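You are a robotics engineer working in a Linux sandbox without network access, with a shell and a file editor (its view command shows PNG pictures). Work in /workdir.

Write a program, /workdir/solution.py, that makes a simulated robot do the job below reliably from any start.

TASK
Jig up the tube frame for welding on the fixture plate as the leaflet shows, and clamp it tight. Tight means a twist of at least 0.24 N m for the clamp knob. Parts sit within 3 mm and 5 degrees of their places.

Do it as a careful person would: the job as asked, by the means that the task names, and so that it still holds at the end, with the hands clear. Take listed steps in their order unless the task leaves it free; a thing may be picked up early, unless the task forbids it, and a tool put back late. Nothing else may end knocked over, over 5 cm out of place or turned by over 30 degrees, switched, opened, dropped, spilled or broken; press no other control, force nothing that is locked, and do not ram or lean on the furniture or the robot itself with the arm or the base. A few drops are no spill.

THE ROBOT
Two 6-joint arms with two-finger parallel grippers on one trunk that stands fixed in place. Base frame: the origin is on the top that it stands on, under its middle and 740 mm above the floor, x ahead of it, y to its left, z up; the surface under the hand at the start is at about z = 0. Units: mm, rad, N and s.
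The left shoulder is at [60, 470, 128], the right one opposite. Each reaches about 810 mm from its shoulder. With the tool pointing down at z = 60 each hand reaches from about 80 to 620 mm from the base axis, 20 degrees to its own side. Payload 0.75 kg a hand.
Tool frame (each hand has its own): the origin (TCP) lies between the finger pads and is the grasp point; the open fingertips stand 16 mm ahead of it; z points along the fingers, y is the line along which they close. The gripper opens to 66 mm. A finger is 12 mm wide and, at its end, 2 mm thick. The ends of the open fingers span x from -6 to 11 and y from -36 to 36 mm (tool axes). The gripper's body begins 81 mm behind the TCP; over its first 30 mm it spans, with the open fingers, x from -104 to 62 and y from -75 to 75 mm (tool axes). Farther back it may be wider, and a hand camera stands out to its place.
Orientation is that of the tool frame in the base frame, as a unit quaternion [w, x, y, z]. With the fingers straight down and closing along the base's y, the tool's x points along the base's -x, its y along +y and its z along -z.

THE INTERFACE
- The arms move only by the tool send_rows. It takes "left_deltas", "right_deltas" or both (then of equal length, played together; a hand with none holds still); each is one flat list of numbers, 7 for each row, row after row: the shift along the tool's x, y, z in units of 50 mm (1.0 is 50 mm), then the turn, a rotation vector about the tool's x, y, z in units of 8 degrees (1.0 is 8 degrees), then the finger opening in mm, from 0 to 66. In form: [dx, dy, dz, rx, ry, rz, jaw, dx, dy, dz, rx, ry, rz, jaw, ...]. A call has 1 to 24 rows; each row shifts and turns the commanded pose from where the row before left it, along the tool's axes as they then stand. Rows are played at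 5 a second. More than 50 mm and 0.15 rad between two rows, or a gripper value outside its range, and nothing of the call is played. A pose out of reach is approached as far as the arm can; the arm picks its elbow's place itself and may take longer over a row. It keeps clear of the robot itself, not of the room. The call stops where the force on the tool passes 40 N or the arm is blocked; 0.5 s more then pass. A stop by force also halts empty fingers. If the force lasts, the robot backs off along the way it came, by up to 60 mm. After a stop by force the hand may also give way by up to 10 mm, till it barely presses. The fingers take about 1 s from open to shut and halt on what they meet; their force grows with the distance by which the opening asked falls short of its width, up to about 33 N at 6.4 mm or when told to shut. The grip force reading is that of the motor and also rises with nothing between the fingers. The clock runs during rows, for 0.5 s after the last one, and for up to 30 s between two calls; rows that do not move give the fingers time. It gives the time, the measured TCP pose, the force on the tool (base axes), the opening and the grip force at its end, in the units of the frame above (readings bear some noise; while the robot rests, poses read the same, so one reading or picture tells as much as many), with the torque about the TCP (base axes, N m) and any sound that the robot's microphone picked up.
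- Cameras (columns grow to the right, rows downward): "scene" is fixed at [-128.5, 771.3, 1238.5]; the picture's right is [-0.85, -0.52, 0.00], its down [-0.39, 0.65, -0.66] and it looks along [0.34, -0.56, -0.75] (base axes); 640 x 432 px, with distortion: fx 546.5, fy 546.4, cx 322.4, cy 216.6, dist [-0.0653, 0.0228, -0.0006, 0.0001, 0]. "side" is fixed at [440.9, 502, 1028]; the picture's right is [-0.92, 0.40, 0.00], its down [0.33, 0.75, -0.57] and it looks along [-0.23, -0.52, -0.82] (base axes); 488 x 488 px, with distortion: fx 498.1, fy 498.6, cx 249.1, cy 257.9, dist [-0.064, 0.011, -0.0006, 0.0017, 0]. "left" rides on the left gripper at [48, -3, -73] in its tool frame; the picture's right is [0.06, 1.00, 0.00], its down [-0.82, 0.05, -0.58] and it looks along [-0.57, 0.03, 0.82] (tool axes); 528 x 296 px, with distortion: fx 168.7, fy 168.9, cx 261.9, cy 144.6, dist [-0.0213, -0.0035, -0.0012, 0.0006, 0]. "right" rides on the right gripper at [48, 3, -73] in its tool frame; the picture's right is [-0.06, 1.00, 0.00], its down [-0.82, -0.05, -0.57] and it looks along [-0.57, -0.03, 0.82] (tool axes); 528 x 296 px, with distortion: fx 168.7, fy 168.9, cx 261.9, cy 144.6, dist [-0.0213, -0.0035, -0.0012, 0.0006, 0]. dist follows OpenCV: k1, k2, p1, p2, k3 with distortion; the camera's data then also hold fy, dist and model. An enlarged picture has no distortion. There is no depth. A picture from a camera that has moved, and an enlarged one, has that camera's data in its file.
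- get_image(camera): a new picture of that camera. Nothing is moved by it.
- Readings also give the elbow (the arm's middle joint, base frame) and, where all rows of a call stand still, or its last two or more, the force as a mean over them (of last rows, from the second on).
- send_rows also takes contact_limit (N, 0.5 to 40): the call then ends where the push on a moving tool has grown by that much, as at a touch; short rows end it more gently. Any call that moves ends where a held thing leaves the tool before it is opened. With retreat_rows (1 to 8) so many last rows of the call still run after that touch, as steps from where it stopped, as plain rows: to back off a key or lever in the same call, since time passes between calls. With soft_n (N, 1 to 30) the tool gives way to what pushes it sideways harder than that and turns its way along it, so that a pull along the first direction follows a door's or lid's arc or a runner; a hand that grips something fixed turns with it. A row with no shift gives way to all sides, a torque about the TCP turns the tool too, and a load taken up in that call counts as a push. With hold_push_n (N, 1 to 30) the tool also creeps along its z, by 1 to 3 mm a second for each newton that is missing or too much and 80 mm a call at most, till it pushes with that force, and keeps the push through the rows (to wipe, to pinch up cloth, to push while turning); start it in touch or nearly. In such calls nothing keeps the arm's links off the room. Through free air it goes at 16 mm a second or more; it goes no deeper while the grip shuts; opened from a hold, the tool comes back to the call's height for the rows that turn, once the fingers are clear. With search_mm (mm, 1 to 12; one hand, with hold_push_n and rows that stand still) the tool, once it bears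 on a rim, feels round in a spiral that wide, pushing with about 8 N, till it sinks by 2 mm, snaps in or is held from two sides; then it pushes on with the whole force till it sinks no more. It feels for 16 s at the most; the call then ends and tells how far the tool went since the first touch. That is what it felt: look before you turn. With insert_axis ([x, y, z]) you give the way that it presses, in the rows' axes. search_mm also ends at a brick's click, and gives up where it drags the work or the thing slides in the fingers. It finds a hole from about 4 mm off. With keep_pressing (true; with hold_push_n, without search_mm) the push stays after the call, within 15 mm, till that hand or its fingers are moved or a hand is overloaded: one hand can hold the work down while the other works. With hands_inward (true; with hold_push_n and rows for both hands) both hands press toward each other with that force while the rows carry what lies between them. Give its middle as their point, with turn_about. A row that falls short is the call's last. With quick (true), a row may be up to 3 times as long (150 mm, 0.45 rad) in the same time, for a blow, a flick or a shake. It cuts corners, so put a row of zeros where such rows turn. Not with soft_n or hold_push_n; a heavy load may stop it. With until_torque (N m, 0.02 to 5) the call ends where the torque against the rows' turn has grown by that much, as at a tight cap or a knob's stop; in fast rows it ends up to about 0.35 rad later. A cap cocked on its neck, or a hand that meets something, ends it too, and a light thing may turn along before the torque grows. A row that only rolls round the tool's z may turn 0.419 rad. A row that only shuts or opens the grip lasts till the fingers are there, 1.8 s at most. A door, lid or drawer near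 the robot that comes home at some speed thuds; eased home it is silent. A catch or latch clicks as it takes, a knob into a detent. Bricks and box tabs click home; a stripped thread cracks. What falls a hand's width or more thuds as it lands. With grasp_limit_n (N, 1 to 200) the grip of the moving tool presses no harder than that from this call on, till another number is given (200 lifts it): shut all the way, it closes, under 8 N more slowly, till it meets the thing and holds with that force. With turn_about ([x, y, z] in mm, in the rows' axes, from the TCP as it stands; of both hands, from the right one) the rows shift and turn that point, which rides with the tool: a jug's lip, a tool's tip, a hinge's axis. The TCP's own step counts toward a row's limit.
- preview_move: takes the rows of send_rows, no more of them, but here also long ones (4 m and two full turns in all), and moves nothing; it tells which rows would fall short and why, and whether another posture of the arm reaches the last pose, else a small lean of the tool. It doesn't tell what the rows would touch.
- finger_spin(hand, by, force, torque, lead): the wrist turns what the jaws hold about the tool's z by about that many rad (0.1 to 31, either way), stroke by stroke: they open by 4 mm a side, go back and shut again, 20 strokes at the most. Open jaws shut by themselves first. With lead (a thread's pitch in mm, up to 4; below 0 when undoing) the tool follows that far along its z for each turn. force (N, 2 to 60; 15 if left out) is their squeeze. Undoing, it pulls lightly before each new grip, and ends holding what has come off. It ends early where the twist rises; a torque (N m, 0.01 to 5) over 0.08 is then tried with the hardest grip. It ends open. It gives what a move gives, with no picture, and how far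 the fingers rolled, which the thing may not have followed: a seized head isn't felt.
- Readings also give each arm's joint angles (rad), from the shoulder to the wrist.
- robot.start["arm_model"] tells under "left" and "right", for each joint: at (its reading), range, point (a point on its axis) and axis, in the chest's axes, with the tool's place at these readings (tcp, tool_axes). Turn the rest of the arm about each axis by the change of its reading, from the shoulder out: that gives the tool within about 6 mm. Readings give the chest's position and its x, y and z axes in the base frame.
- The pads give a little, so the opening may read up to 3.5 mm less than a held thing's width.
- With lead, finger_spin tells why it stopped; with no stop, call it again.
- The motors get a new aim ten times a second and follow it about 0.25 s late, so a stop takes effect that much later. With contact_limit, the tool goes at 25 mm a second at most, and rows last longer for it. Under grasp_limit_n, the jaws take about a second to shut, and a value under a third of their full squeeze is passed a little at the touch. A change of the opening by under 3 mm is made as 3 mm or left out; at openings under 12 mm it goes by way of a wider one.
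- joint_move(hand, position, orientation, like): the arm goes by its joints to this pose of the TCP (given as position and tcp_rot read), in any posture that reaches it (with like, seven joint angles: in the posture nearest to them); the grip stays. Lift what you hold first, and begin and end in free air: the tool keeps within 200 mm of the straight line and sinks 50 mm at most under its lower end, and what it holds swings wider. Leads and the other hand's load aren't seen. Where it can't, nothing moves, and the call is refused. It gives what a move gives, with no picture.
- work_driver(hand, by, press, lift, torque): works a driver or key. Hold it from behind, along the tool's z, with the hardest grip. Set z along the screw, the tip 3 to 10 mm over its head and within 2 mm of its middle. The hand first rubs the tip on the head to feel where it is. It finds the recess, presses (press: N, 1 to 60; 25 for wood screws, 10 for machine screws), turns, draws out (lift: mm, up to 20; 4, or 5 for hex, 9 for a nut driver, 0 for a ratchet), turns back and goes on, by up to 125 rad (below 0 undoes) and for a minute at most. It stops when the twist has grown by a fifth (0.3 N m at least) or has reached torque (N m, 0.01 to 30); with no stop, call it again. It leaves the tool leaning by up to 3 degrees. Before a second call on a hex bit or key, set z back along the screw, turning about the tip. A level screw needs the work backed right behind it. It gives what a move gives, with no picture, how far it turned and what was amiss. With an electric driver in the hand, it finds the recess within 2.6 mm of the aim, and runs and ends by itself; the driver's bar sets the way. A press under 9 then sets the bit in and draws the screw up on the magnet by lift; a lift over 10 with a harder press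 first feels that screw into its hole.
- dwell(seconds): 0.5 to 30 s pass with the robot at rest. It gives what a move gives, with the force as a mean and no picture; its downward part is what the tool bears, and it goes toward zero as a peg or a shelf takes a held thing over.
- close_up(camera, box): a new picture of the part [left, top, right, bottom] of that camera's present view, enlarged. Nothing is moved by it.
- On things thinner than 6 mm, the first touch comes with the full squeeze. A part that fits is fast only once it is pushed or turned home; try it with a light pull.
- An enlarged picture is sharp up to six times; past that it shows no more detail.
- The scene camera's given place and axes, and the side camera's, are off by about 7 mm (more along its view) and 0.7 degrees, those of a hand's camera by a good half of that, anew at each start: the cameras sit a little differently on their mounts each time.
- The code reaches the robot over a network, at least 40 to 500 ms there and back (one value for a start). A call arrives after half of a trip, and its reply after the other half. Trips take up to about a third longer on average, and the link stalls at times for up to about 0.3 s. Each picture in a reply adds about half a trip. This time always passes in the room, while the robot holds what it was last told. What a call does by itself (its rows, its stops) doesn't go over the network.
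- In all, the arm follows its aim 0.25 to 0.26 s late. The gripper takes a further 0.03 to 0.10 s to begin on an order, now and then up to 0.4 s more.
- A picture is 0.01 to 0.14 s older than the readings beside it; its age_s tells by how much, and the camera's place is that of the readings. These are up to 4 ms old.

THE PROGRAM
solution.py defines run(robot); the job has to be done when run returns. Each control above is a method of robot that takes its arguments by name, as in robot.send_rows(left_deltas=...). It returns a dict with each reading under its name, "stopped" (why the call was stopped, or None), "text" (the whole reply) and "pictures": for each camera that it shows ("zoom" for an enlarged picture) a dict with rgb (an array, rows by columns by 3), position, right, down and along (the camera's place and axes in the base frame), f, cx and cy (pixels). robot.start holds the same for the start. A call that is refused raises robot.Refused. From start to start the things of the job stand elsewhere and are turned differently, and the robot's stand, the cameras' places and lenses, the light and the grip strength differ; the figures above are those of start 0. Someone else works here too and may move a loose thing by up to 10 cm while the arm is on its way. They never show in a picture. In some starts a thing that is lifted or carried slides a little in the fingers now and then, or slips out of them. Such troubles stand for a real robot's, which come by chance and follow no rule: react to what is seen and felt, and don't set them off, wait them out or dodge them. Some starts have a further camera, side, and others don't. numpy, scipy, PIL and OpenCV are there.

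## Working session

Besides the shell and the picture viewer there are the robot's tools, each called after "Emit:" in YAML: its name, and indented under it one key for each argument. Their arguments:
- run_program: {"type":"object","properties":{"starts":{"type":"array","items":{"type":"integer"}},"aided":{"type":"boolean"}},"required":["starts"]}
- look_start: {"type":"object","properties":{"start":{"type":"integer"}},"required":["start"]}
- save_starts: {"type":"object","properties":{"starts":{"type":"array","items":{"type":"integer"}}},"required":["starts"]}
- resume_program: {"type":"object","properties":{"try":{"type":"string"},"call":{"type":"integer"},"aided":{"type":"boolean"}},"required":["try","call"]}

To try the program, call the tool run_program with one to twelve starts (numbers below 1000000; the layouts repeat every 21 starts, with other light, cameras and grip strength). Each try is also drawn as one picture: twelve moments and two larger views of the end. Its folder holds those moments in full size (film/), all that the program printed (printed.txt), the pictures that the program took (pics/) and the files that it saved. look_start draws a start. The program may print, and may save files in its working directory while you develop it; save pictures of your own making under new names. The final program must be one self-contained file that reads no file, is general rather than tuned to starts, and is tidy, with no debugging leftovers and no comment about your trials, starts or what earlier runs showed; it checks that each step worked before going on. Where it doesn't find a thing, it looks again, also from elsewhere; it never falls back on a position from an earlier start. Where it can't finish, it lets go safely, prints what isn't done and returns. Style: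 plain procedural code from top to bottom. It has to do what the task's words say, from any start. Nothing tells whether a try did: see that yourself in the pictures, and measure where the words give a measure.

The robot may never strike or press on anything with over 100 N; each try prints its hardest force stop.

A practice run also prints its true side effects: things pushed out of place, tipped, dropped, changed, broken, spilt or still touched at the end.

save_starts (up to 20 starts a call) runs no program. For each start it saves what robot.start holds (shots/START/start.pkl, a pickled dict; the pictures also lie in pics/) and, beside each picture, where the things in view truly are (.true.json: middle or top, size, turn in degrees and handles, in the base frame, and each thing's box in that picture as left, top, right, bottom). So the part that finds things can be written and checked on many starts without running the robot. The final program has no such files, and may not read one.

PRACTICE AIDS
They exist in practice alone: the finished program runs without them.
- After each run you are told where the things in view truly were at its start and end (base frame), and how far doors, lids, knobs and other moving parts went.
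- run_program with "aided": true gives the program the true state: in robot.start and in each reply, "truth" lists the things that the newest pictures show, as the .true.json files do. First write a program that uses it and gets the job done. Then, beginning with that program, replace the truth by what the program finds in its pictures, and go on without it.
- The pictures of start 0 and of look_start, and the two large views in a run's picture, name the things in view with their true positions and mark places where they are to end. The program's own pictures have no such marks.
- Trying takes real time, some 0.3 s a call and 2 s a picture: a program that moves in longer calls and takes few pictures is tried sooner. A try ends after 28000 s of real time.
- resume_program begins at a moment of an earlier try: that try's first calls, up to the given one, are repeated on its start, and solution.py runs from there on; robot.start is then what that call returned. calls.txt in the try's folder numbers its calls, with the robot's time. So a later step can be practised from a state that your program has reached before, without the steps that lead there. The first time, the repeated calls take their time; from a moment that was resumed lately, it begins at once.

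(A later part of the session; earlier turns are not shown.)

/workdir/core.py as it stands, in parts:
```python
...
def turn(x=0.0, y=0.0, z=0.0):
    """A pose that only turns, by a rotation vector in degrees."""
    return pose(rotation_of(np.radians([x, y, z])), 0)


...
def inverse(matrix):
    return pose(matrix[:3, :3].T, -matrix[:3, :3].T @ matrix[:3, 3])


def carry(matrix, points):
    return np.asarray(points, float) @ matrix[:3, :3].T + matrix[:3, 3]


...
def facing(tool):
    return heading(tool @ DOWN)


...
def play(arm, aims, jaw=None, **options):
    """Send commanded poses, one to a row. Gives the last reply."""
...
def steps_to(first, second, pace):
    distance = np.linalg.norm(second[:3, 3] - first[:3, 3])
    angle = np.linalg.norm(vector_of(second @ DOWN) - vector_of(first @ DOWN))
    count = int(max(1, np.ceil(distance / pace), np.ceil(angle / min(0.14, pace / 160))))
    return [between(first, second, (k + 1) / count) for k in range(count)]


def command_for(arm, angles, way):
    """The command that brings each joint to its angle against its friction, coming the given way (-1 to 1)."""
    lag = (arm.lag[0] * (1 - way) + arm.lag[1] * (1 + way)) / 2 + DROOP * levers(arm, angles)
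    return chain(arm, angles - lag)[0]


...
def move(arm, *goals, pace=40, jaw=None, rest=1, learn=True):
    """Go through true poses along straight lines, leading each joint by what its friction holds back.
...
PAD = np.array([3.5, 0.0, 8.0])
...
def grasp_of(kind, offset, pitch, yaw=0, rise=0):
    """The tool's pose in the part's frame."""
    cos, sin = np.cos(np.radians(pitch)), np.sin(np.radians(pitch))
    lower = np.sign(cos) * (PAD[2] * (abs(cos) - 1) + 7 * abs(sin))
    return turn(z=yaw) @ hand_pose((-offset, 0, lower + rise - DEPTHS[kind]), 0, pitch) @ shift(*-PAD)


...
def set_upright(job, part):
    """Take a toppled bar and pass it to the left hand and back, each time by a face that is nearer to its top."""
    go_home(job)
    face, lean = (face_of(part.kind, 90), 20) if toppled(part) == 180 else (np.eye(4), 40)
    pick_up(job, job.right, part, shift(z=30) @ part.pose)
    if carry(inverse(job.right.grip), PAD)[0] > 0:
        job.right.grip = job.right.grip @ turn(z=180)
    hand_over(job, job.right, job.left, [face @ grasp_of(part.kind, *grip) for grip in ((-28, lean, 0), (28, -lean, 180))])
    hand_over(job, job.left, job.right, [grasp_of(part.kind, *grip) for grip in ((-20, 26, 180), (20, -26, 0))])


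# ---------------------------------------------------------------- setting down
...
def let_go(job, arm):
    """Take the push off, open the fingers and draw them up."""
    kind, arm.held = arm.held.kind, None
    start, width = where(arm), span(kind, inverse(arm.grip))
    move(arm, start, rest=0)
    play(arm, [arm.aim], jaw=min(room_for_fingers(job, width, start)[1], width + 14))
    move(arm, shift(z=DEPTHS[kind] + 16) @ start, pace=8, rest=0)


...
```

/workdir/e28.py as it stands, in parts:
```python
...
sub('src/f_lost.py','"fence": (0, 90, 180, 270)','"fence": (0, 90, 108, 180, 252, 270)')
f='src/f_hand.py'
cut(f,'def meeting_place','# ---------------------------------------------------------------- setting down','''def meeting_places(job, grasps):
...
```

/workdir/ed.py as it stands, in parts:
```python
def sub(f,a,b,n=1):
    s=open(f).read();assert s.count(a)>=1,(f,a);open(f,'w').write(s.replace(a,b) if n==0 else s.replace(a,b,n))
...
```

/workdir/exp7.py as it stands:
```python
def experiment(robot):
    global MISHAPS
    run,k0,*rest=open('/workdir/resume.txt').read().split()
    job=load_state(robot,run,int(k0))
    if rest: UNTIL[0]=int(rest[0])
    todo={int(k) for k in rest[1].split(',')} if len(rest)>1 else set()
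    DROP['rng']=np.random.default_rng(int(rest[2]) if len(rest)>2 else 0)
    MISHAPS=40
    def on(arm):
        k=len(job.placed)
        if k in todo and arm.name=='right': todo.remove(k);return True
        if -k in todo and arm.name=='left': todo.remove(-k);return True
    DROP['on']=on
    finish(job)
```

```bash
cd /workdir; grep -v -E "twist|trim" runs/045_start8/notes.txt | cut -c1-150 | head -60
```

```text
0 STATE 6 call 233
4 pin fence sh0.72 n567 #3 [271.8 -193.1 44.6] [0.1 -44.0 -36.2] 49.3
6 examine fence sh0.62 n203 #5
10 TROUBLE right stopped in row 1 (right hand): the held thing left the tool; the commanded pose is now the [284.4 -165.0 55.6] 0.0 rows 1 [1.0 1.5 -0
10 FAIL fence stopped in row 1 (right hand): the held thing left the tool; the commanded pose  call 250
10 STATE 50 call 250
15 pin fence sh0.66 n545 #10 [283.6 -201.8 36.8] [-1.6 1.8 -57.0] 44.0
17 examine fence sh0.65 n268 #12
21 grasp fence [1.7 -2.1 2.0 0.3 0.3 0.2] 23.5 pitch 180 yaw 45
21 grip fence sh0.57 n77 #13 [0.5 0.6 -0.3 -0.0 0.0 0.3] / 0.57 0.57
27 grasp fence [-1.3 2.1 1.7 -0.3 -0.0 -0.1] 12.4 pitch 90 yaw 0
30 SLID fence sh0.94 n76 #15 [-4.7 -0.2 2.1 -0.1 0.1 0.5] / 0.75 0.94
35 grasp fence [-0.6 -3.5 0.5 0.6 0.1 -0.3] 23.5 pitch 26 yaw -32
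38 grip fence sh0.86 n77 #17 [-0.3 -0.9 0.2 -0.1 -0.0 0.5] / 0.86 0.95
40 bring fence [-0.0 0.8 -1.3 -0.0 0.6 -1.7] 2.2
40 grip fence sh0.92 n87 #19 [-1.8 0.3 -0.3 -0.0 0.0 0.2] / 0.92 0.91
48 FAIL fence the fence does not go into its place call 314
48 STATE 51 call 314
48 TROUBLE right stopped in row 17 (right hand): the force on the tool changed by as much as was asked; the [275.8 -83.0 65.1] 23.5 rows 43 [0.2 -3.6 
48 FAIL fence a pose is out of the right arm's reach call 320
48 STATE 52 call 320
49 FAIL fence a pose is out of the right arm's reach call 322
49 STATE 53 call 322
49 FAIL fence a pose is out of the right arm's reach call 324
49 STATE 54 call 324
49 FAIL fence a pose is out of the right arm's reach call 326
49 STATE 55 call 326
```

```bash
cd /workdir && python3 - <<'EOF'
from ed import *
f='src/f_hand.py'
sub(f,'''for grip in ((-20, 26, 180), (20, -26, 0))])
''','''for grip in ((-20, 26, 180), (20, -26, 0))])
    job.right.grip = job.right.grip @ turn(z=180 * (job.right.grip[0, 0] > 0))
''')
sub(f,'''    if carry(inverse(job.right.grip), PAD)[0] > 0:
        job.right.grip = job.right.grip @ turn(z=180)
''','''    job.right.grip = job.right.grip @ turn(z=180 * (carry(inverse(job.right.grip), PAD)[0] > 0))
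''')
sub(f,'''    move(arm, start, rest=0)
    play(arm, [arm.aim], jaw=min(room''','''    play(arm, steps_to(arm.aim, command_for(arm, arm.angles, 0), 40))
    play(arm, [arm.aim], jaw=min(room''')
EOF
grep STATE runs/045_start8/notes.txt | head -2;  echo "045_start8 50 8" > resume.txt; ./build.sh exp7.py; python3 -c "
from core import *
print(inverse(grasp_of('fence',10,0))[0,0],inverse(grasp_of('fence',-20,26,180))[0,0],facing(grasp_of('fence',10,0)))"
```

```text
0 STATE 6 call 233
10 STATE 50 call 250
-1.0 0.898794046299167 0.0
```

Emit:
resume_program:
  try: "045_start8"
  call: 250

```text
start 8: the program ran to its end; ended at 564 s after 85 calls; force stops 0; side effects: none; picture: runs/046_start8/film.png
truly, at the start (base frame, mm): round stop middle [385.0, -423.0, 23.0], turned -93.0 degrees; round stop middle [382.0, -480.0, 23.0], turned -93.0 degrees; round stop middle [380.0, -536.0, 23.0], turned -93.0 degrees; round stop middle [440.0, -425.0, 23.0], turned -93.0 degrees; round stop middle [437.0, -482.0, 23.0], turned -93.0 degrees; round stop middle [434.0, -539.0, 23.0], turned -93.0 degrees; fence bar middle [265.0, -417.0, 20.0], turned -93.0 degrees; fence bar middle [262.0, -474.0, 20.0], turned -93.0 degrees; long tube middle [187.0, -11.0, 13.0], turned 6.0 degrees; long tube middle [242.0, 45.0, 13.0], turned -2.0 degrees; short tube middle [197.0, 115.0, 13.0], turned 5.0 degrees; short tube middle [403.0, 121.0, 13.0], turned -26.0 degrees; short tube middle [320.0, 211.0, 13.0], turned -8.0 degrees; clamp strap middle [459.0, -52.0, 5.0], turned -82.0 degrees; clamp strap middle [468.0, -264.0, 5.0], turned -84.0 degrees; clamp knob middle [214.0, -535.0, 41.0], turned -93.0 degrees
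truly, at the end (base frame, mm): round stop middle [400.0, -125.0, 35.0], turned -93.0 degrees; round stop middle [250.0, -175.0, 35.0], turned -95.0 degrees; round stop middle [400.0, -275.0, 35.0], turned -93.0 degrees; round stop middle [200.0, -125.0, 35.0], turned -94.0 degrees; round stop middle [350.0, -225.0, 35.0], turned -93.0 degrees; round stop middle [200.0, -275.0, 35.0], turned -93.0 degrees; fence bar middle [300.0, -75.0, 32.0], turned 90.0 degrees; fence bar middle [300.0, -325.0, 32.0], turned -90.0 degrees; long tube middle [187.0, -11.0, 13.0], turned 6.0 degrees; long tube middle [242.0, 45.0, 13.0], turned -2.0 degrees; short tube middle [197.0, 115.0, 13.0], turned 5.0 degrees; short tube middle [403.0, 121.0, 13.0], turned -26.0 degrees; short tube middle [320.0, 211.0, 13.0], turned -8.0 degrees; clamp strap middle [459.0, -52.0, 5.0], turned -82.0 degrees; clamp strap middle [468.0, -264.0, 5.0], turned -84.0 degrees; clamp knob middle [214.0, -535.0, 41.0], turned -93.0 degrees
until
```

```bash
cd /workdir; grep -v -E "twist|trim" runs/046_start8/notes.txt | cut -c1-130 | head -32
```

```text
1 STATE 6 call 254
5 pin fence sh0.64 n524 #3 [283.7 -202.0 36.8] [-1.5 1.9 -56.9] 44.2
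7 examine fence sh0.77 n317 #5
13 grasp fence [2.2 -3.0 1.3 0.3 0.5 0.1] 23.5 pitch 180 yaw 45
13 grip fence sh0.48 n64 #6 [-0.1 0.1 -0.2 -0.0 -0.1 -0.1] / 0.48 0.48
19 grasp fence [0.2 1.7 2.1 -0.3 0.4 -0.2] 12.4 pitch 90 yaw 0
22 SLID fence sh1.00 n71 #8 [-4.0 -0.1 2.3 -0.1 1.1 0.4] / 0.81 1.00
27 grasp fence [-1.2 -3.8 1.3 0.5 0.1 -0.5] 23.5 pitch 26 yaw -32
30 SLID fence sh0.94 n93 #10 [-2.1 -0.3 -0.0 -0.0 1.6 0.2] / 0.79 0.94
32 bring fence [0.3 -0.3 -1.2 0.3 -0.3 -1.1] 2.1
32 SLID fence sh0.77 n76 #12 [-0.7 1.0 -1.7 0.0 -0.1 -0.0] / 0.43 0.77
33 bring fence [-0.2 -0.2 -1.1 -0.2 -0.1 -1.8] 2.4
34 bring fence [-0.4 -0.1 -1.0 -0.4 0.1 -1.2] 0.6
35 bring fence [-0.4 -0.2 0.3 -0.4 0.0 0.7] 2.4
36 bring fence [-0.2 0.4 2.5 -0.2 0.2 2.2] 2.6
36 seated fence [-0.1 0.2 -0.1 0.1 0.1 -0.1]
40 measure fence sh0.87 n160 #14 [-0.1 -0.0 -1.2 -0.1 0.1 0.3] [-0.1 125.0 11.8]
40 STATE 7 call 308
41 examine fence sh0.75 n288 #16
46 grasp fence [-0.2 -0.5 -0.3 -0.0 0.0 0.1] 23.5 pitch 0 yaw -3
46 grip fence sh0.74 n97 #17 [-0.3 1.2 0.2 0.0 -0.0 0.1] / 0.74 0.74
49 bring fence [0.1 0.1 2.1 0.1 0.1 1.6] 2.0
49 SLID fence sh0.86 n113 #19 [-0.1 -0.3 1.8 -0.0 -0.4 0.1] / 0.73 0.86
50 bring fence [0.3 0.1 0.3 0.3 -0.3 0.9] 3.6
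51 bring fence [-0.0 -0.1 -1.3 -0.0 -0.0 -1.5] 0.9
52 bring fence [-0.2 0.0 0.2 -0.2 0.3 0.2] 2.4
53 bring fence [0.1 0.4 0.7 0.1 0.7 0.5] 11.4
53 seated fence [0.1 0.6 -1.9 -0.1 0.0 0.1]
57 measure fence sh0.87 n172 #21 [0.6 0.4 -1.3 0.1 -0.1 0.1] [0.6 -124.6 11.7]
```

```bash
cd /workdir; ls; wc -l src/*.py; cat final.py; cat head.txt; cat build.sh; cat exp6.py; cat exp7.py
```

```text
an1.py
an10.py
an11.py
an12.py
an13.py
an14.py
an15.py
an16.py
an2.py
an20.py
an21.py
an21b.py
an22.py
an23.py
an24.py
an25.py
an26.py
an27.py
an28.py
an29.py
an3.py
an30.py
an31.py
an32.py
an33.py
an34.py
an35.py
an36.py
an37.py
an38.py
an39.py
an4.py
an40.py
an41.py
an42.py
an43.py
an44.py
an45.py
an46.py
an47.py
an48.py
an49.py
an5.py
an50.py
an6.py
an7.py
an8.py
an9.py
build.sh
cache007.py
cnt.py
core.py
dev_common.py
e1.py
e10.py
e11.py
e12.py
e13.py
e14.py
e15.py
e16.py
e17.py
e18.py
e19.py
e2.py
e20.py
e21.py
e22.py
e23.py
e24.py
e25.py
e26.py
e27.py
e28.py
e29.py
e3.py
e4.py
e5.py
e6.py
e7.py
e8.py
e9.py
ed.py
exp10.py
exp11.py
exp12.py
exp13.py
exp14.py
exp2.py
exp3.py
exp4.py
exp5.py
exp6.py
exp7.py
exp8.py
exp9.py
exp_head.py
final.py
head.txt
lib0.py
mkset.py
off.py
pics
rep.sh
resume.txt
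runs
shots
show.py
solution.py
src
src_020
src_025
src_037
src_040
start0
stitch.py
t.py
t0.py
t2.py
t3.py
t4.py
t5.py
t6.py
tile.py
v
vis0.py
  292 src/a_base.py
  235 src/b_vision.py
   62 src/c_parts.py
  126 src/d_calib.py
  165 src/e_spot.py
  606 src/f_hand.py
  163 src/f_lost.py
  242 src/g_job.py
 1891 total
import glob,re,ast
text=''.join(open(f).read() for f in sorted(glob.glob('src/*.py')))
text=''.join(l for l in text.splitlines(True) if not re.match(r'\s*(DEBUG|ON_TROUBLE)\(',l))
text=open('head.txt').read()+text+'''

def run(robot):
    finish(new_job(robot))
'''
tree=ast.parse(text)
open('solution.py','w').write(text)
names=[n.name for n in tree.body if isinstance(n,ast.FunctionDef)]+[t.id for n in tree.body if isinstance(n,ast.Assign) for t in ast.walk(n.targets[0]) if isinstance(t,ast.Name)]
print('unused',[n for n in names if len(re.findall(r'\b%s\b'%n,text))<2],'twice',{n for n in names if names.count(n)>1})
print(len(text.splitlines()),'lines; longer than 130:',[i+1 for i,l in enumerate(text.splitlines()) if len(l)>130])
"""Jig up the tube frame on the fixture plate as the leaflet shows, and clamp it.

Both arms first calibrate themselves and their cameras on the plate's grid of holes. Each part is then found by its
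colour, measured by its edges, gripped, measured again in the fingers, led into its seat and checked there: stops,
fences, long tubes, short tubes, straps, knobs. The right arm does the seating; the left passes it what lies too far
off. A part that slips or is moved is sought anew. Lengths are in mm, and poses are 4 x 4 matrices in the base frame.
"""
#!/bin/bash
cat src/*.py dev_common.py $1 > solution.py
cat src/*.py > core.py
python3 -c "import ast;ast.parse(open('solution.py').read())"
def experiment(robot):
    sc=view_of(robot.start['pictures']['scene']);u=project(sc,[(640,-170,0)])[0]
    keep('leaflet',view_of(robot.close_up(camera='scene',box=[int(u[0]-60),int(u[1]-30),int(u[0]+60),int(u[1]+51)])['pictures']['zoom']))
    finish(new_job(robot))
def experiment(robot):
    global MISHAPS
    run,k0,*rest=open('/workdir/resume.txt').read().split()
    job=load_state(robot,run,int(k0))
    if rest: UNTIL[0]=int(rest[0])
    todo={int(k) for k in rest[1].split(',')} if len(rest)>1 else set()
    DROP['rng']=np.random.default_rng(int(rest[2]) if len(rest)>2 else 0)
    MISHAPS=40
    def on(arm):
        k=len(job.placed)
        if k in todo and arm.name=='right': todo.remove(k);return True
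        if -k in todo and arm.name=='left': todo.remove(-k);return True
    DROP['on']=on
    finish(job)
```

```bash
cd /workdir; python3 final.py; cat src/a_base.py src/b_vision.py
```

```text
unused ['run'] twice set()
1890 lines; longer than 130: [229, 1031, 1048, 1141, 1624]
import itertools
from types import SimpleNamespace

import cv2
import numpy as np
from scipy import ndimage
from scipy.optimize import least_squares
from scipy.spatial import ConvexHull
from scipy.spatial.transform import Rotation


# ---------------------------------------------------------------- poses

DOWN = np.diag([-1.0, 1.0, -1.0, 1.0])


def pose(rotation, position):
    matrix = np.eye(4)
    matrix[:3, :3], matrix[:3, 3] = rotation, position
    return matrix


def shift(x=0.0, y=0.0, z=0.0):
    return pose(np.eye(3), (x, y, z))


def rotation_of(vector):
    return cv2.Rodrigues(np.asarray(vector, float))[0]


def vector_of(rotation):
    """The rotation vector of a rotation of less than half a turn."""
    skew = np.array([rotation[2, 1] - rotation[1, 2], rotation[0, 2] - rotation[2, 0],
                     rotation[1, 0] - rotation[0, 1]]) / 2
    sine = np.linalg.norm(skew)
    angle = np.arctan2(sine, (np.trace(rotation[:3, :3]) - 1) / 2)
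    return skew if sine < 1e-9 else skew * angle / sine


def turn(x=0.0, y=0.0, z=0.0):
    """A pose that only turns, by a rotation vector in degrees."""
    return pose(rotation_of(np.radians([x, y, z])), 0)


def nudge(six):
    return pose(rotation_of(six[3:]), six[:3])


def six_of(matrix):
    return np.r_[matrix[:3, 3], vector_of(matrix)]


def inverse(matrix):
    return pose(matrix[:3, :3].T, -matrix[:3, :3].T @ matrix[:3, 3])


def carry(matrix, points):
    return np.asarray(points, float) @ matrix[:3, :3].T + matrix[:3, 3]


def heading(matrix):
    return np.degrees(np.arctan2(matrix[1, 0], matrix[0, 0]))


def facing(tool):
    return heading(tool @ DOWN)


def upright(matrix):
    return matrix[2, 2] > np.cos(np.radians(4))


def wrap(degrees, period=360):
    return (degrees + period / 2) % period - period / 2


def squared_up(rotation):
    left, _, right = np.linalg.svd(rotation)
    return left @ right


def hand_pose(position, yaw=0.0, pitch=0.0, roll=0.0):
    """The tool pointing down; a positive pitch leans its top away from the camera's side."""
    return shift(*position) @ turn(z=yaw) @ turn(y=pitch) @ turn(x=roll) @ DOWN


# ---------------------------------------------------------------- the arms

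JOINTS = [0, 1, 3, 4, 5, 6]
LOWEST, HIGHEST = np.array([-1.5, -1.78, 0.3, -3, 0.3, -2.95]), np.array([1.315, 1.18, 3, 3, 2.15, 2.95])
# What a plan leaves unused of each joint's range (rad), and of the room between the arm and the wall or its own body (mm).
SPARE = np.array([0.01, 0.05, 0.3, 0.05, 0.05, 0.1, 8])
OPEN = 66.0
# How far each joint stays off its command (rad): by friction after it has turned down (first row) and up (second row),
# and by the arm's weight.
LAG = np.outer([1, -1], [2.4, 15.0, 7.7, 1.5, 3.0, 2.1]) / 1000
DROOP = np.array([0.0, 12.6, 8.3, 10.0, 0.0, 0.0]) / 1000
HOME = {"left": hand_pose((300, 440, 240)), "right": hand_pose((300, -400, 240))}

# What is calibrated for each arm, with the spread expected of it.
OFFSETS, SAG, MOUNT, STAND = slice(0, 6), slice(6, 12), slice(12, 18), slice(18, 22)
CALIBRATION_SPREAD = np.r_[np.radians([0.001, 1, 1, 3, 3, 3]), np.radians([0.001, 0.5, 0.5, 0.5, 0.5, 0.001]),
                           3, 3, 5, np.radians([0.3, 0.3, 0.3]), 40, 40, 4, 0.1]


class Trouble(Exception):
    """A step that could not be done."""


def make_arm(robot, name):
    model = robot.start["arm_model"][name]
    chest = np.array(robot.start["chest position"]) * [0, 0, 1]
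    axes = np.array(model["axis"])[JOINTS]
    arm = SimpleNamespace(
        robot=robot, name=name, rest=np.array(model["at"])[JOINTS],
        points=np.array(model["point"])[JOINTS] + chest,
        axes=axes / np.linalg.norm(axes, axis=1)[:, None],
        tool=pose(squared_up(np.array(model["tool_axes"]).T), np.array(model["tcp"]) + chest),
        calibration=np.zeros(22), sightings=[], greys=np.zeros((0, 3)),
        jaw=OPEN, held=None, trim=np.eye(4), lag=LAG.copy(), wall=shift(y=-700))
    take_reading(arm, robot.start)
    arm.aim = arm.read
    arm.lens = view_of(robot.start["pictures"][name])
    arm.mount = inverse(arm.read) @ arm.lens.pose
    return arm


def chain(arm, angles):
    """The tool's pose at these joint angles, and how each joint moves it."""
    matrix, points, axes = np.eye(4), [], []
    for point, axis, angle in zip(arm.points, arm.axes, angles - arm.rest):
        points.append(carry(matrix, point))
        axes.append(matrix[:3, :3] @ axis)
        rotation = rotation_of(axis * angle)
        matrix = matrix @ pose(rotation, point - rotation @ point)
    matrix = matrix @ arm.tool
    return matrix, np.r_[np.cross(axes, matrix[:3, 3] - np.array(points)).T, np.array(axes).T]


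def levers(arm, angles):
    return -chain(arm, angles)[1][2] / 300


def true_tool(arm, angles, calibration=None):
    """Where the tool truly is when the motors read these angles."""
    known = arm.calibration if calibration is None else calibration
    x, y, z, yaw = known[STAND]
    return nudge([x, y, z, 0, 0, yaw]) @ chain(arm, angles + known[OFFSETS] + known[SAG] * levers(arm, angles))[0]


def miss(goal, actual):
    return np.r_[goal[:3, 3] - actual[:3, 3], vector_of(goal[:3, :3] @ actual[:3, :3].T)]


def from_wall(arm, points):
    return carry(inverse(arm.wall), points)[..., 1]


def angles_for(arm, goal, spare=SPARE):
    """Joint angles that bring the tool to a pose with so much to spare of each joint's range,
    or None where it is out of reach or the arm meets the wall."""
    side = 1 if arm.name == "right" else -1
    wrist = carry(goal, [0, 0, -200])
    bearing = np.arctan2(*(wrist - arm.points[1])[1::-1])
    angles = np.array([side * bearing, 0, 1.7, 0, 1.4, side * (bearing - np.radians(facing(goal)))])
    for _ in range(40):
        error = miss(goal, arm.trim @ true_tool(arm, angles))
        if np.abs(error * [1, 1, 1, 200, 200, 200]).max() < 0.01:
            knee = arm.points[1] + carry(turn(z=side * np.degrees(angles[0])), [300 * np.sin(angles[1]), 0, 0])
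            left_over = np.r_[np.minimum(angles - LOWEST, HIGHEST - angles), min(from_wall(arm, [knee, wrist]) - [48, 50])]
            return angles if (left_over > spare).all() else None
        step = np.linalg.lstsq(chain(arm, angles)[1], error, rcond=None)[0]
        angles = angles + step / max(1, np.abs(step).max() / 0.3)
    return None


def within_reach(arm, goal):
    """The pose, drawn away from the shoulder or toward the arm's home as far as it takes to be reached."""
    ways = [goal[:2, 3] - arm.points[1][:2], miss(HOME[arm.name], goal)[:2]]
    for distance, way in itertools.product(range(0, 200, 10), ways):
        drawn = shift(*way * distance / (np.linalg.norm(way) + 1e-6)) @ goal
        if angles_for(arm, drawn) is not None:
            return drawn
    raise Trouble("a pose is out of the %s arm's reach" % arm.name)


def take_reading(arm, reply):
    """Keep a reply's readings; the joint angles are sharpened with the finer reading of the tool."""
    arm.read = pose(Rotation.from_quat(np.roll(reply[arm.name + "_tcp_rot"], -1)).as_matrix(), reply[arm.name + "_position"])
    angles = np.array(reply[arm.name + "_joint angles"])[JOINTS]
    matrix, jacobian = chain(arm, angles)
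    weight = np.array([10, 10, 10, 1200, 1200, 1200])
    arm.angles = angles + np.linalg.lstsq(np.r_[jacobian * weight[:, None], np.eye(6) * 2000],
                                          np.r_[miss(arm.read, matrix) * weight, np.zeros(6)], rcond=None)[0]
    arm.gap = reply[arm.name + "_finger_gap"]
    arm.push, arm.twist = reply[arm.name + "_force"][2], reply[arm.name + "_moment"][2]


def anchor(arm):
    """Give the arm its commanded pose outright: at the start and after a stop, it is known only roughly."""
    quaternion = np.roll(Rotation.from_matrix(arm.aim[:3, :3]).as_quat(), 1)
    try:
        take_reading(arm, arm.robot.joint_move(hand=arm.name, position=arm.aim[:3, 3].tolist(), orientation=quaternion.tolist(),
                                               like=np.insert(arm.angles, 2, 0).tolist()))
    except arm.robot.Refused:
        print("The %s arm goes on from its measured pose." % arm.name)


def where(arm):
    return arm.trim @ true_tool(arm, arm.angles)


def between(first, second, share):
    """A pose on the straight way between two; the wrist never turns through its stop."""
    turned = (1 - share) * vector_of(first @ DOWN) + share * vector_of(second @ DOWN)
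    return pose(rotation_of(turned), (1 - share) * first[:3, 3] + share * second[:3, 3]) @ DOWN


def rows_for(arm, aims):
    """The rows that lead from the present command through these commanded poses, as an argument of a call."""
    steps = [six_of(inverse(before) @ aim) for before, aim in zip([arm.aim] + aims, aims)]
    return {arm.name + "_deltas": [float(value) for step in steps for value in (*step[:3] / 50, *np.degrees(step[3:]) / 8, arm.jaw)]}


def play(arm, aims, jaw=None, **options):
    """Send commanded poses, one to a row. Gives the last reply."""
    arm.jaw = arm.jaw if jaw is None else float(jaw)
    for first in range(0, len(aims), 24):
        batch = aims[first:first + 24]
        reply = arm.robot.send_rows(**rows_for(arm, batch), **options)
        arm.aim = batch[-1]
        take_reading(arm, reply)
        if reply["stopped"]:
            arm.aim = arm.read
        elif "out of reach" in reply["text"]:
            arm.aim = arm.read
            anchor(arm)
            raise Trouble("the %s arm fell short of a pose" % arm.name)
        if arm.held and arm.gap < 0.65 * span(arm.held.kind, inverse(arm.grip)) - 1.5:
            part, arm.held = arm.held, None
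            part.pose = held_pose(arm)
            raise Trouble("the %s slipped out of the fingers" % part.kind)
        if reply["stopped"]:
            if "the torque grew" in reply["stopped"]:
                break
            raise Trouble(reply["stopped"])
    return reply


def steps_to(first, second, pace):
    distance = np.linalg.norm(second[:3, 3] - first[:3, 3])
    angle = np.linalg.norm(vector_of(second @ DOWN) - vector_of(first @ DOWN))
    count = int(max(1, np.ceil(distance / pace), np.ceil(angle / min(0.14, pace / 160))))
    return [between(first, second, (k + 1) / count) for k in range(count)]


def command_for(arm, angles, way):
    """The command that brings each joint to its angle against its friction, coming the given way (-1 to 1)."""
    lag = (arm.lag[0] * (1 - way) + arm.lag[1] * (1 + way)) / 2 + DROOP * levers(arm, angles)
    return chain(arm, angles - lag)[0]


def clear_of_body(arm, goal, spare):
    """Whether the robot finds that the hand keeps off its own trunk and shoulder in this pose."""
    inward = min((post - carry(goal, [0, 0, -100])[:2] for post in (arm.points[0][:2], np.zeros(2))), key=np.linalg.norm)
    if np.linalg.norm(inward) > 230:
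        return True
    aim = shift(*inward * spare[-1] / np.linalg.norm(inward)) @ command_for(arm, angles_for(arm, goal, 0), 0)
    aims = [hand_pose(HOME[arm.name][:3, 3], yaw) for yaw in (facing(arm.aim) / 2, facing(aim) / 2)] + [shift(z=60) @ aim, aim]
    return "no clear posture" not in arm.robot.preview_move(**rows_for(arm, aims))["text"]


def move(arm, *goals, pace=40, jaw=None, rest=1, learn=True):
    """Go through true poses along straight lines, leading each joint by what its friction holds back.
    A stretched arm goes slowly, since its own friction then reads as a large force."""
    aims, angles = [arm.aim], arm.angles
    for goal in goals:
        start, angles = angles, angles_for(arm, goal, 0)
        if angles is None:
            raise Trouble("a pose is out of the %s arm's reach" % arm.name)
        way = np.clip((angles - start) / 0.0007, -1, 1)
        if pace < 20:
            aims += steps_to(aims[-1], command_for(arm, start, way), 40)
        stretched = min(start[2], angles[2]) < 0.8
        aims += steps_to(aims[-1], command_for(arm, angles, way), min(pace, 15) if stretched else pace)
        aims += aims[-1:] * (rest if goal is goals[-1] else 1)
    reply = play(arm, aims[1:], jaw)
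    if learn and rest:
        for row, sign in enumerate((-1, 1)):
            arm.lag[row] += (way == sign) * 0.4 * (arm.angles - angles)
        arm.lag = np.clip(arm.lag, LAG - 0.012, LAG + 0.012)
    return reply


# ---------------------------------------------------------------- pictures

def camera_pose(picture):
    axes = np.array([picture["right"], picture["down"], picture["along"]]).T
    return pose(squared_up(axes), picture["position"])


def view_of(picture):
    """A picture in linear light, in which blur does not shift an edge, with its camera's data."""
    return SimpleNamespace(
        image=(picture["rgb"].astype(np.float32) / 255) ** 2.2, pose=camera_pose(picture),
        focal=np.array([picture["f"], picture.get("fy", picture["f"])]),
        middle=np.array([picture["cx"], picture["cy"]]) - 0.5,
        lens=np.array(picture.get("dist", np.zeros(5)), float), fingers=[])


def look(arm, box=None):
    """A view from the hand's camera, or an enlarged part of it, with the camera's true pose."""
    if box is None:
        view = view_of(arm.robot.get_image(camera=arm.name)["pictures"][arm.name])
    else:
        view = view_of(arm.robot.close_up(camera=arm.name, box=[int(edge) for edge in box])["pictures"]["zoom"])
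    view.angles, view.gap = arm.angles, arm.gap
    view.read = inverse(chain(arm, arm.angles)[0]) @ view.pose
    return locate_view(arm, view)


def look_at(arm, points, margin=6):
    """An enlarged view that holds these points of the base frame, as far as the camera sees them."""
    lens = SimpleNamespace(**vars(arm.lens))
    lens.pose = where(arm) @ arm.mount @ nudge(arm.calibration[MOUNT])
    size = np.array(lens.image.shape[1::-1])
    pixels = np.clip(project(lens, points), 0, size)
    half = size * np.clip(((np.ptp(pixels, axis=0) + 2 * margin) / size).max(), 1 / 6, 0.95) / 2
    middle = np.clip((pixels.min(0) + pixels.max(0)) / 2, half, size - half)
    return look(arm, np.r_[middle - half, middle + half].round())


def locate_view(arm, view):
    view.white = np.median(arm.greys, axis=0) if len(arm.greys) else np.zeros(3)
    view.mount = arm.mount @ nudge(arm.calibration[MOUNT])
    view.pose = arm.trim @ true_tool(arm, view.angles) @ view.read @ nudge(arm.calibration[MOUNT])
    view.fingers = [(inverse(view.mount) @ turn(z=side) @ shift(y=view.gap / 2), solid)
                    for side in (0, 180) for solid in FINGER]
    return view


def to_pixels(view, local):
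    depth = np.maximum(local[..., 2], 1.0)
    x, y = local[..., 0] / depth, local[..., 1] / depth
    k1, k2, p1, p2, k3 = view.lens
    square = np.minimum(x * x + y * y, 4.5)
    gain = 1 + square * (k1 + square * (k2 + square * k3))
    bent = np.stack([x * gain + 2 * p1 * x * y + p2 * (square + 2 * x * x),
                     y * gain + p1 * (square + 2 * y * y) + 2 * p2 * x * y], -1)
    return bent * view.focal + view.middle


def project(view, points):
    return to_pixels(view, carry(inverse(view.pose), points))


def in_frame(view, pixels, margin):
    height, width = view.image.shape[:2]
    return ((pixels >= margin) & (pixels <= np.array([width, height]) - 1 - margin)).all(-1)


def sample(image, pixels):
    pixels = pixels.astype(np.float32)
    return cv2.remap(image, pixels[..., 0], pixels[..., 1], cv2.INTER_LINEAR, borderMode=cv2.BORDER_REPLICATE)


# ---------------------------------------------------------------- shapes

def solid_of(corners):
    """A convex solid, as the planes that bound it."""
    return np.unique(ConvexHull(corners).equations.round(6), axis=0)


def skin_of(corners):
    """Points spread over the outside of a convex solid, each with the normal there times its share of the area."""
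    hull = ConvexHull(corners)
    triangles = corners[hull.simplices]
    areas = np.linalg.norm(np.cross(*(triangles[:, 1:] - triangles[:, :1]).swapaxes(0, 1)), axis=1) / 2
    count = 300
    chosen = np.searchsorted(np.cumsum(areas), (np.arange(count) + 0.5) * hull.area / count)
    mix = np.random.default_rng(0).dirichlet((1, 1, 1), count)
    return np.c_[(mix[..., None] * triangles[chosen]).sum(1), hull.equations[chosen, :3] * hull.area / count]


def block(half_x, half_y, low, high):
    return np.array(list(itertools.product((-half_x, half_x), (-half_y, half_y), (low, high))), float)


def circle(radius, z, x=0.0, y=0.0, count=32):
    """Points along an edge: each row holds a point and the edge's direction there."""
    angle = (np.arange(count) + 0.5) * 2 * np.pi / count
    cos, sin = np.cos(angle), np.sin(angle)
    return np.c_[x + radius * cos, y + radius * sin, np.full(count, z), -sin, cos, np.zeros(count)]


def drum(radius, low, high, x=0.0):
    return np.r_[circle(radius, low, x, count=16), circle(radius, high, x, count=16)][:, :3]


def segment(start, end, spacing=2.5):
    start, end = np.array(start, float), np.array(end, float)
    length = np.linalg.norm(end - start)
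    share = np.linspace(1.5, length - 1.5, max(2, int(length / spacing)))[:, None] / length
    return np.c_[start + share * (end - start), np.tile((end - start) / length, (len(share), 1))]


def rectangle(half_x, half_y, z):
    return np.concatenate([segment((-half_x, side * half_y, z), (half_x, side * half_y, z), 3.0) for side in (-1, 1)]
                          + [segment((side * half_x, -half_y, z), (side * half_x, half_y, z), 1.5) for side in (-1, 1)])


def flanks(eye, radius, low, high, x=0.0):
    """The two lines along which an upright cylinder is outlined, seen from the eye."""
    distance = np.hypot(eye[0] - x, eye[1])
    if distance < 1.2 * radius:
        return np.zeros((0, 6))
    angles = np.arctan2(eye[1], eye[0] - x) + np.arccos(radius / distance) * np.array([-1, 1])
    feet = np.c_[x + radius * np.cos(angles), radius * np.sin(angles)]
    return np.concatenate([segment((*foot, low), (*foot, high), 1.5) for foot in feet])


def blocked(eye, points, solid, margin):
    """Which of the points the solid, grown by the margin, hides from the eye."""
    room = margin - solid[:, 3] - solid[:, :3] @ eye
    rate = (points - eye) @ solid[:, :3].T
    reach = room / np.where(np.abs(rate) < 1e-9, 1e-9, rate)
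    enter = np.where(rate < -1e-9, reach, 0).max(1)
    return enter < np.where(rate >= -1e-9, reach, 1).min(1).clip(max=1)


def visible(view, points, others, margin=1.0):
    """Which points (base frame) are in the picture, with neither a finger nor one of the others in front."""
    local = carry(inverse(view.pose), points)
    seen = in_frame(view, to_pixels(view, local), 3) & (local[:, 2] > 20)
    screens = [(view.pose @ place, solid, 1.5) for place, solid in view.fingers]
    screens += [(other.pose, solid, margin) for other in others for solid in other.solids]
    for place, solid, grown in screens:
        back = inverse(place)
        seen[seen] = ~blocked(carry(back, view.pose[:3, 3]), carry(back, points[seen]), solid, grown)
    return seen


def edges_in_view(view, kind, place, others):
    """The edge points of a thing, in its own frame, that this view can see."""
    shape = SHAPES[kind]
    eye = carry(inverse(place), view.pose[:3, 3])
    edges = np.concatenate([shape.edges] + [flanks(eye, *cylinder) for cylinder in shape.cylinders])
    for solid in shape.solids:
        edges = edges[~blocked(eye, edges[:, :3], solid, -0.15)]
    return edges[visible(view, carry(place, edges[:, :3]), others)]


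# ---------------------------------------------------------------- fitting shapes to pictures

def contrast_across(view, local, ahead, reach):
    """Pixels of edge points, their normals, steps along these and the picture's slope and level there."""
    pixels = to_pixels(view, local)
    along = to_pixels(view, ahead) - pixels
    normals = along[:, ::-1] * [1, -1] / (np.linalg.norm(along, axis=1)[:, None] + 1e-9)
    steps = np.arange(-reach - 2.5, reach + 2.6, 0.5)
    profile = sample(view.image, pixels[:, None] + steps[None, :, None] * normals[:, None])
    slope = np.linalg.norm(ndimage.gaussian_filter1d(profile, 1.7, axis=1, order=1), axis=2) * 2
    level = np.linalg.norm(ndimage.gaussian_filter1d(profile, 3.0, axis=1), axis=2) + 0.015
    return pixels, normals, steps, slope, level


def nearest_edges(view, local, ahead, reach):
    """For each point the best edge across it within reach (pixels): place, normal and clearness."""
    pixels, normals, steps, slope, level = contrast_across(view, local, ahead, reach)
    inner = slope[:, 1:-1]
    peak = (inner >= slope[:, :-2]) & (inner > slope[:, 2:]) & (np.abs(steps[1:-1]) <= reach)
    clear = np.where(peak, np.clip((inner / level[:, 1:-1] - 0.025) / 0.12, 0, 1), 0)
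    best = (clear * np.exp(-(steps[1:-1] / reach) ** 2)).argmax(1)
    rows = np.arange(len(best))
    before, at, after = slope[rows, best], slope[rows, best + 1], slope[rows, best + 2]
    offset = steps[best + 1] + 0.25 * np.clip((before - after) / np.minimum(before - 2 * at + after, -1e-9), -1, 1)
    return pixels + normals * offset[:, None], normals, clear[rows, best]


def fit_pose(views, kind, start, spread, others=(), reaches=(2.5, 1.5, 1.0, 0.6, 0.4), expected=None, about=np.eye(4)):
    """Fit a thing's edges to the views. The spread (mm and degrees, about a frame that is given in the thing's own)
    says how far it may lie from the expected pose; the reaches (mm) say how far its edges are sought, round by round."""
    expected = start if expected is None else expected
    seen_from = np.array([six_of(inverse(about) @ nudge(step) @ about) for step in np.eye(6) * 1e-4]).T / 1e-4
    stiffness = seen_from.T / np.r_[spread[:3], np.radians(spread[3:])] ** 2 @ seen_from
    place, result = start, SimpleNamespace(pose=start, share=0.0, count=0, information=np.zeros((6, 6)), marks=[])
    for reach in reaches:
        marks = []
        for view in views:
            edges = edges_in_view(view, kind, place, others)
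            if len(edges):
                local = inverse(view.pose) @ place
                points = carry(local, edges[:, :3])
                scale = view.focal[0] / np.median(points[:, 2])
                span = max(1.5, round(2 * reach * scale) / 2)
                marks.append((view, edges[:, :3], span,
                              *nearest_edges(view, points, carry(local, edges[:, :3] + 0.1 * edges[:, 3:]), span)))
        if not marks:
            return result
        spans = np.concatenate([np.full(len(mark[1]), mark[2]) for mark in marks])
        clear = np.concatenate([mark[5] for mark in marks])
        for _ in range(3):
            errors = edge_errors(marks, place)
            slopes = np.array([(errors - edge_errors(marks, place @ nudge(step))) / step.sum()
                               for step in np.diag([0.01] * 3 + [1e-4] * 3)]).T
            weights = clear / (1 + (3 * errors / spans) ** 2) ** 2 / (0.6 * spans) ** 2
            information = (slopes.T * weights) @ slopes
            pull = (slopes.T * weights) @ errors - stiffness @ six_of(inverse(expected) @ place)
            place = place @ nudge(np.linalg.solve(information + stiffness, pull))
        good = (clear > 0.15) & (np.abs(errors) < 0.6 * spans)
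        result = SimpleNamespace(pose=place, share=good.mean(), count=good.sum(), information=information, marks=marks)
    return result


def edge_errors(marks, place):
    return np.concatenate([((found - project(view, carry(place, points))) * normals).sum(1)
                           for view, points, _, found, normals, _ in marks])


def from_above(view, corner, size, z, grain, others=()):
    """The view laid onto a level plane (rows along x, columns along y), and where it shows that plane."""
    grid = np.stack(np.meshgrid(*[corner[k] + grain * np.arange(int(size[k] / grain)) for k in (0, 1)], [z],
                                indexing="ij"), -1)[:, :, 0]
    coarse = grid[::2, ::2]
    seen = visible(view, coarse.reshape(-1, 3), others, 2).reshape(coarse.shape[:2])
    seen = seen.repeat(2, 0).repeat(2, 1)[:grid.shape[0], :grid.shape[1]]
    return sample(view.image, project(view, grid)), seen
```

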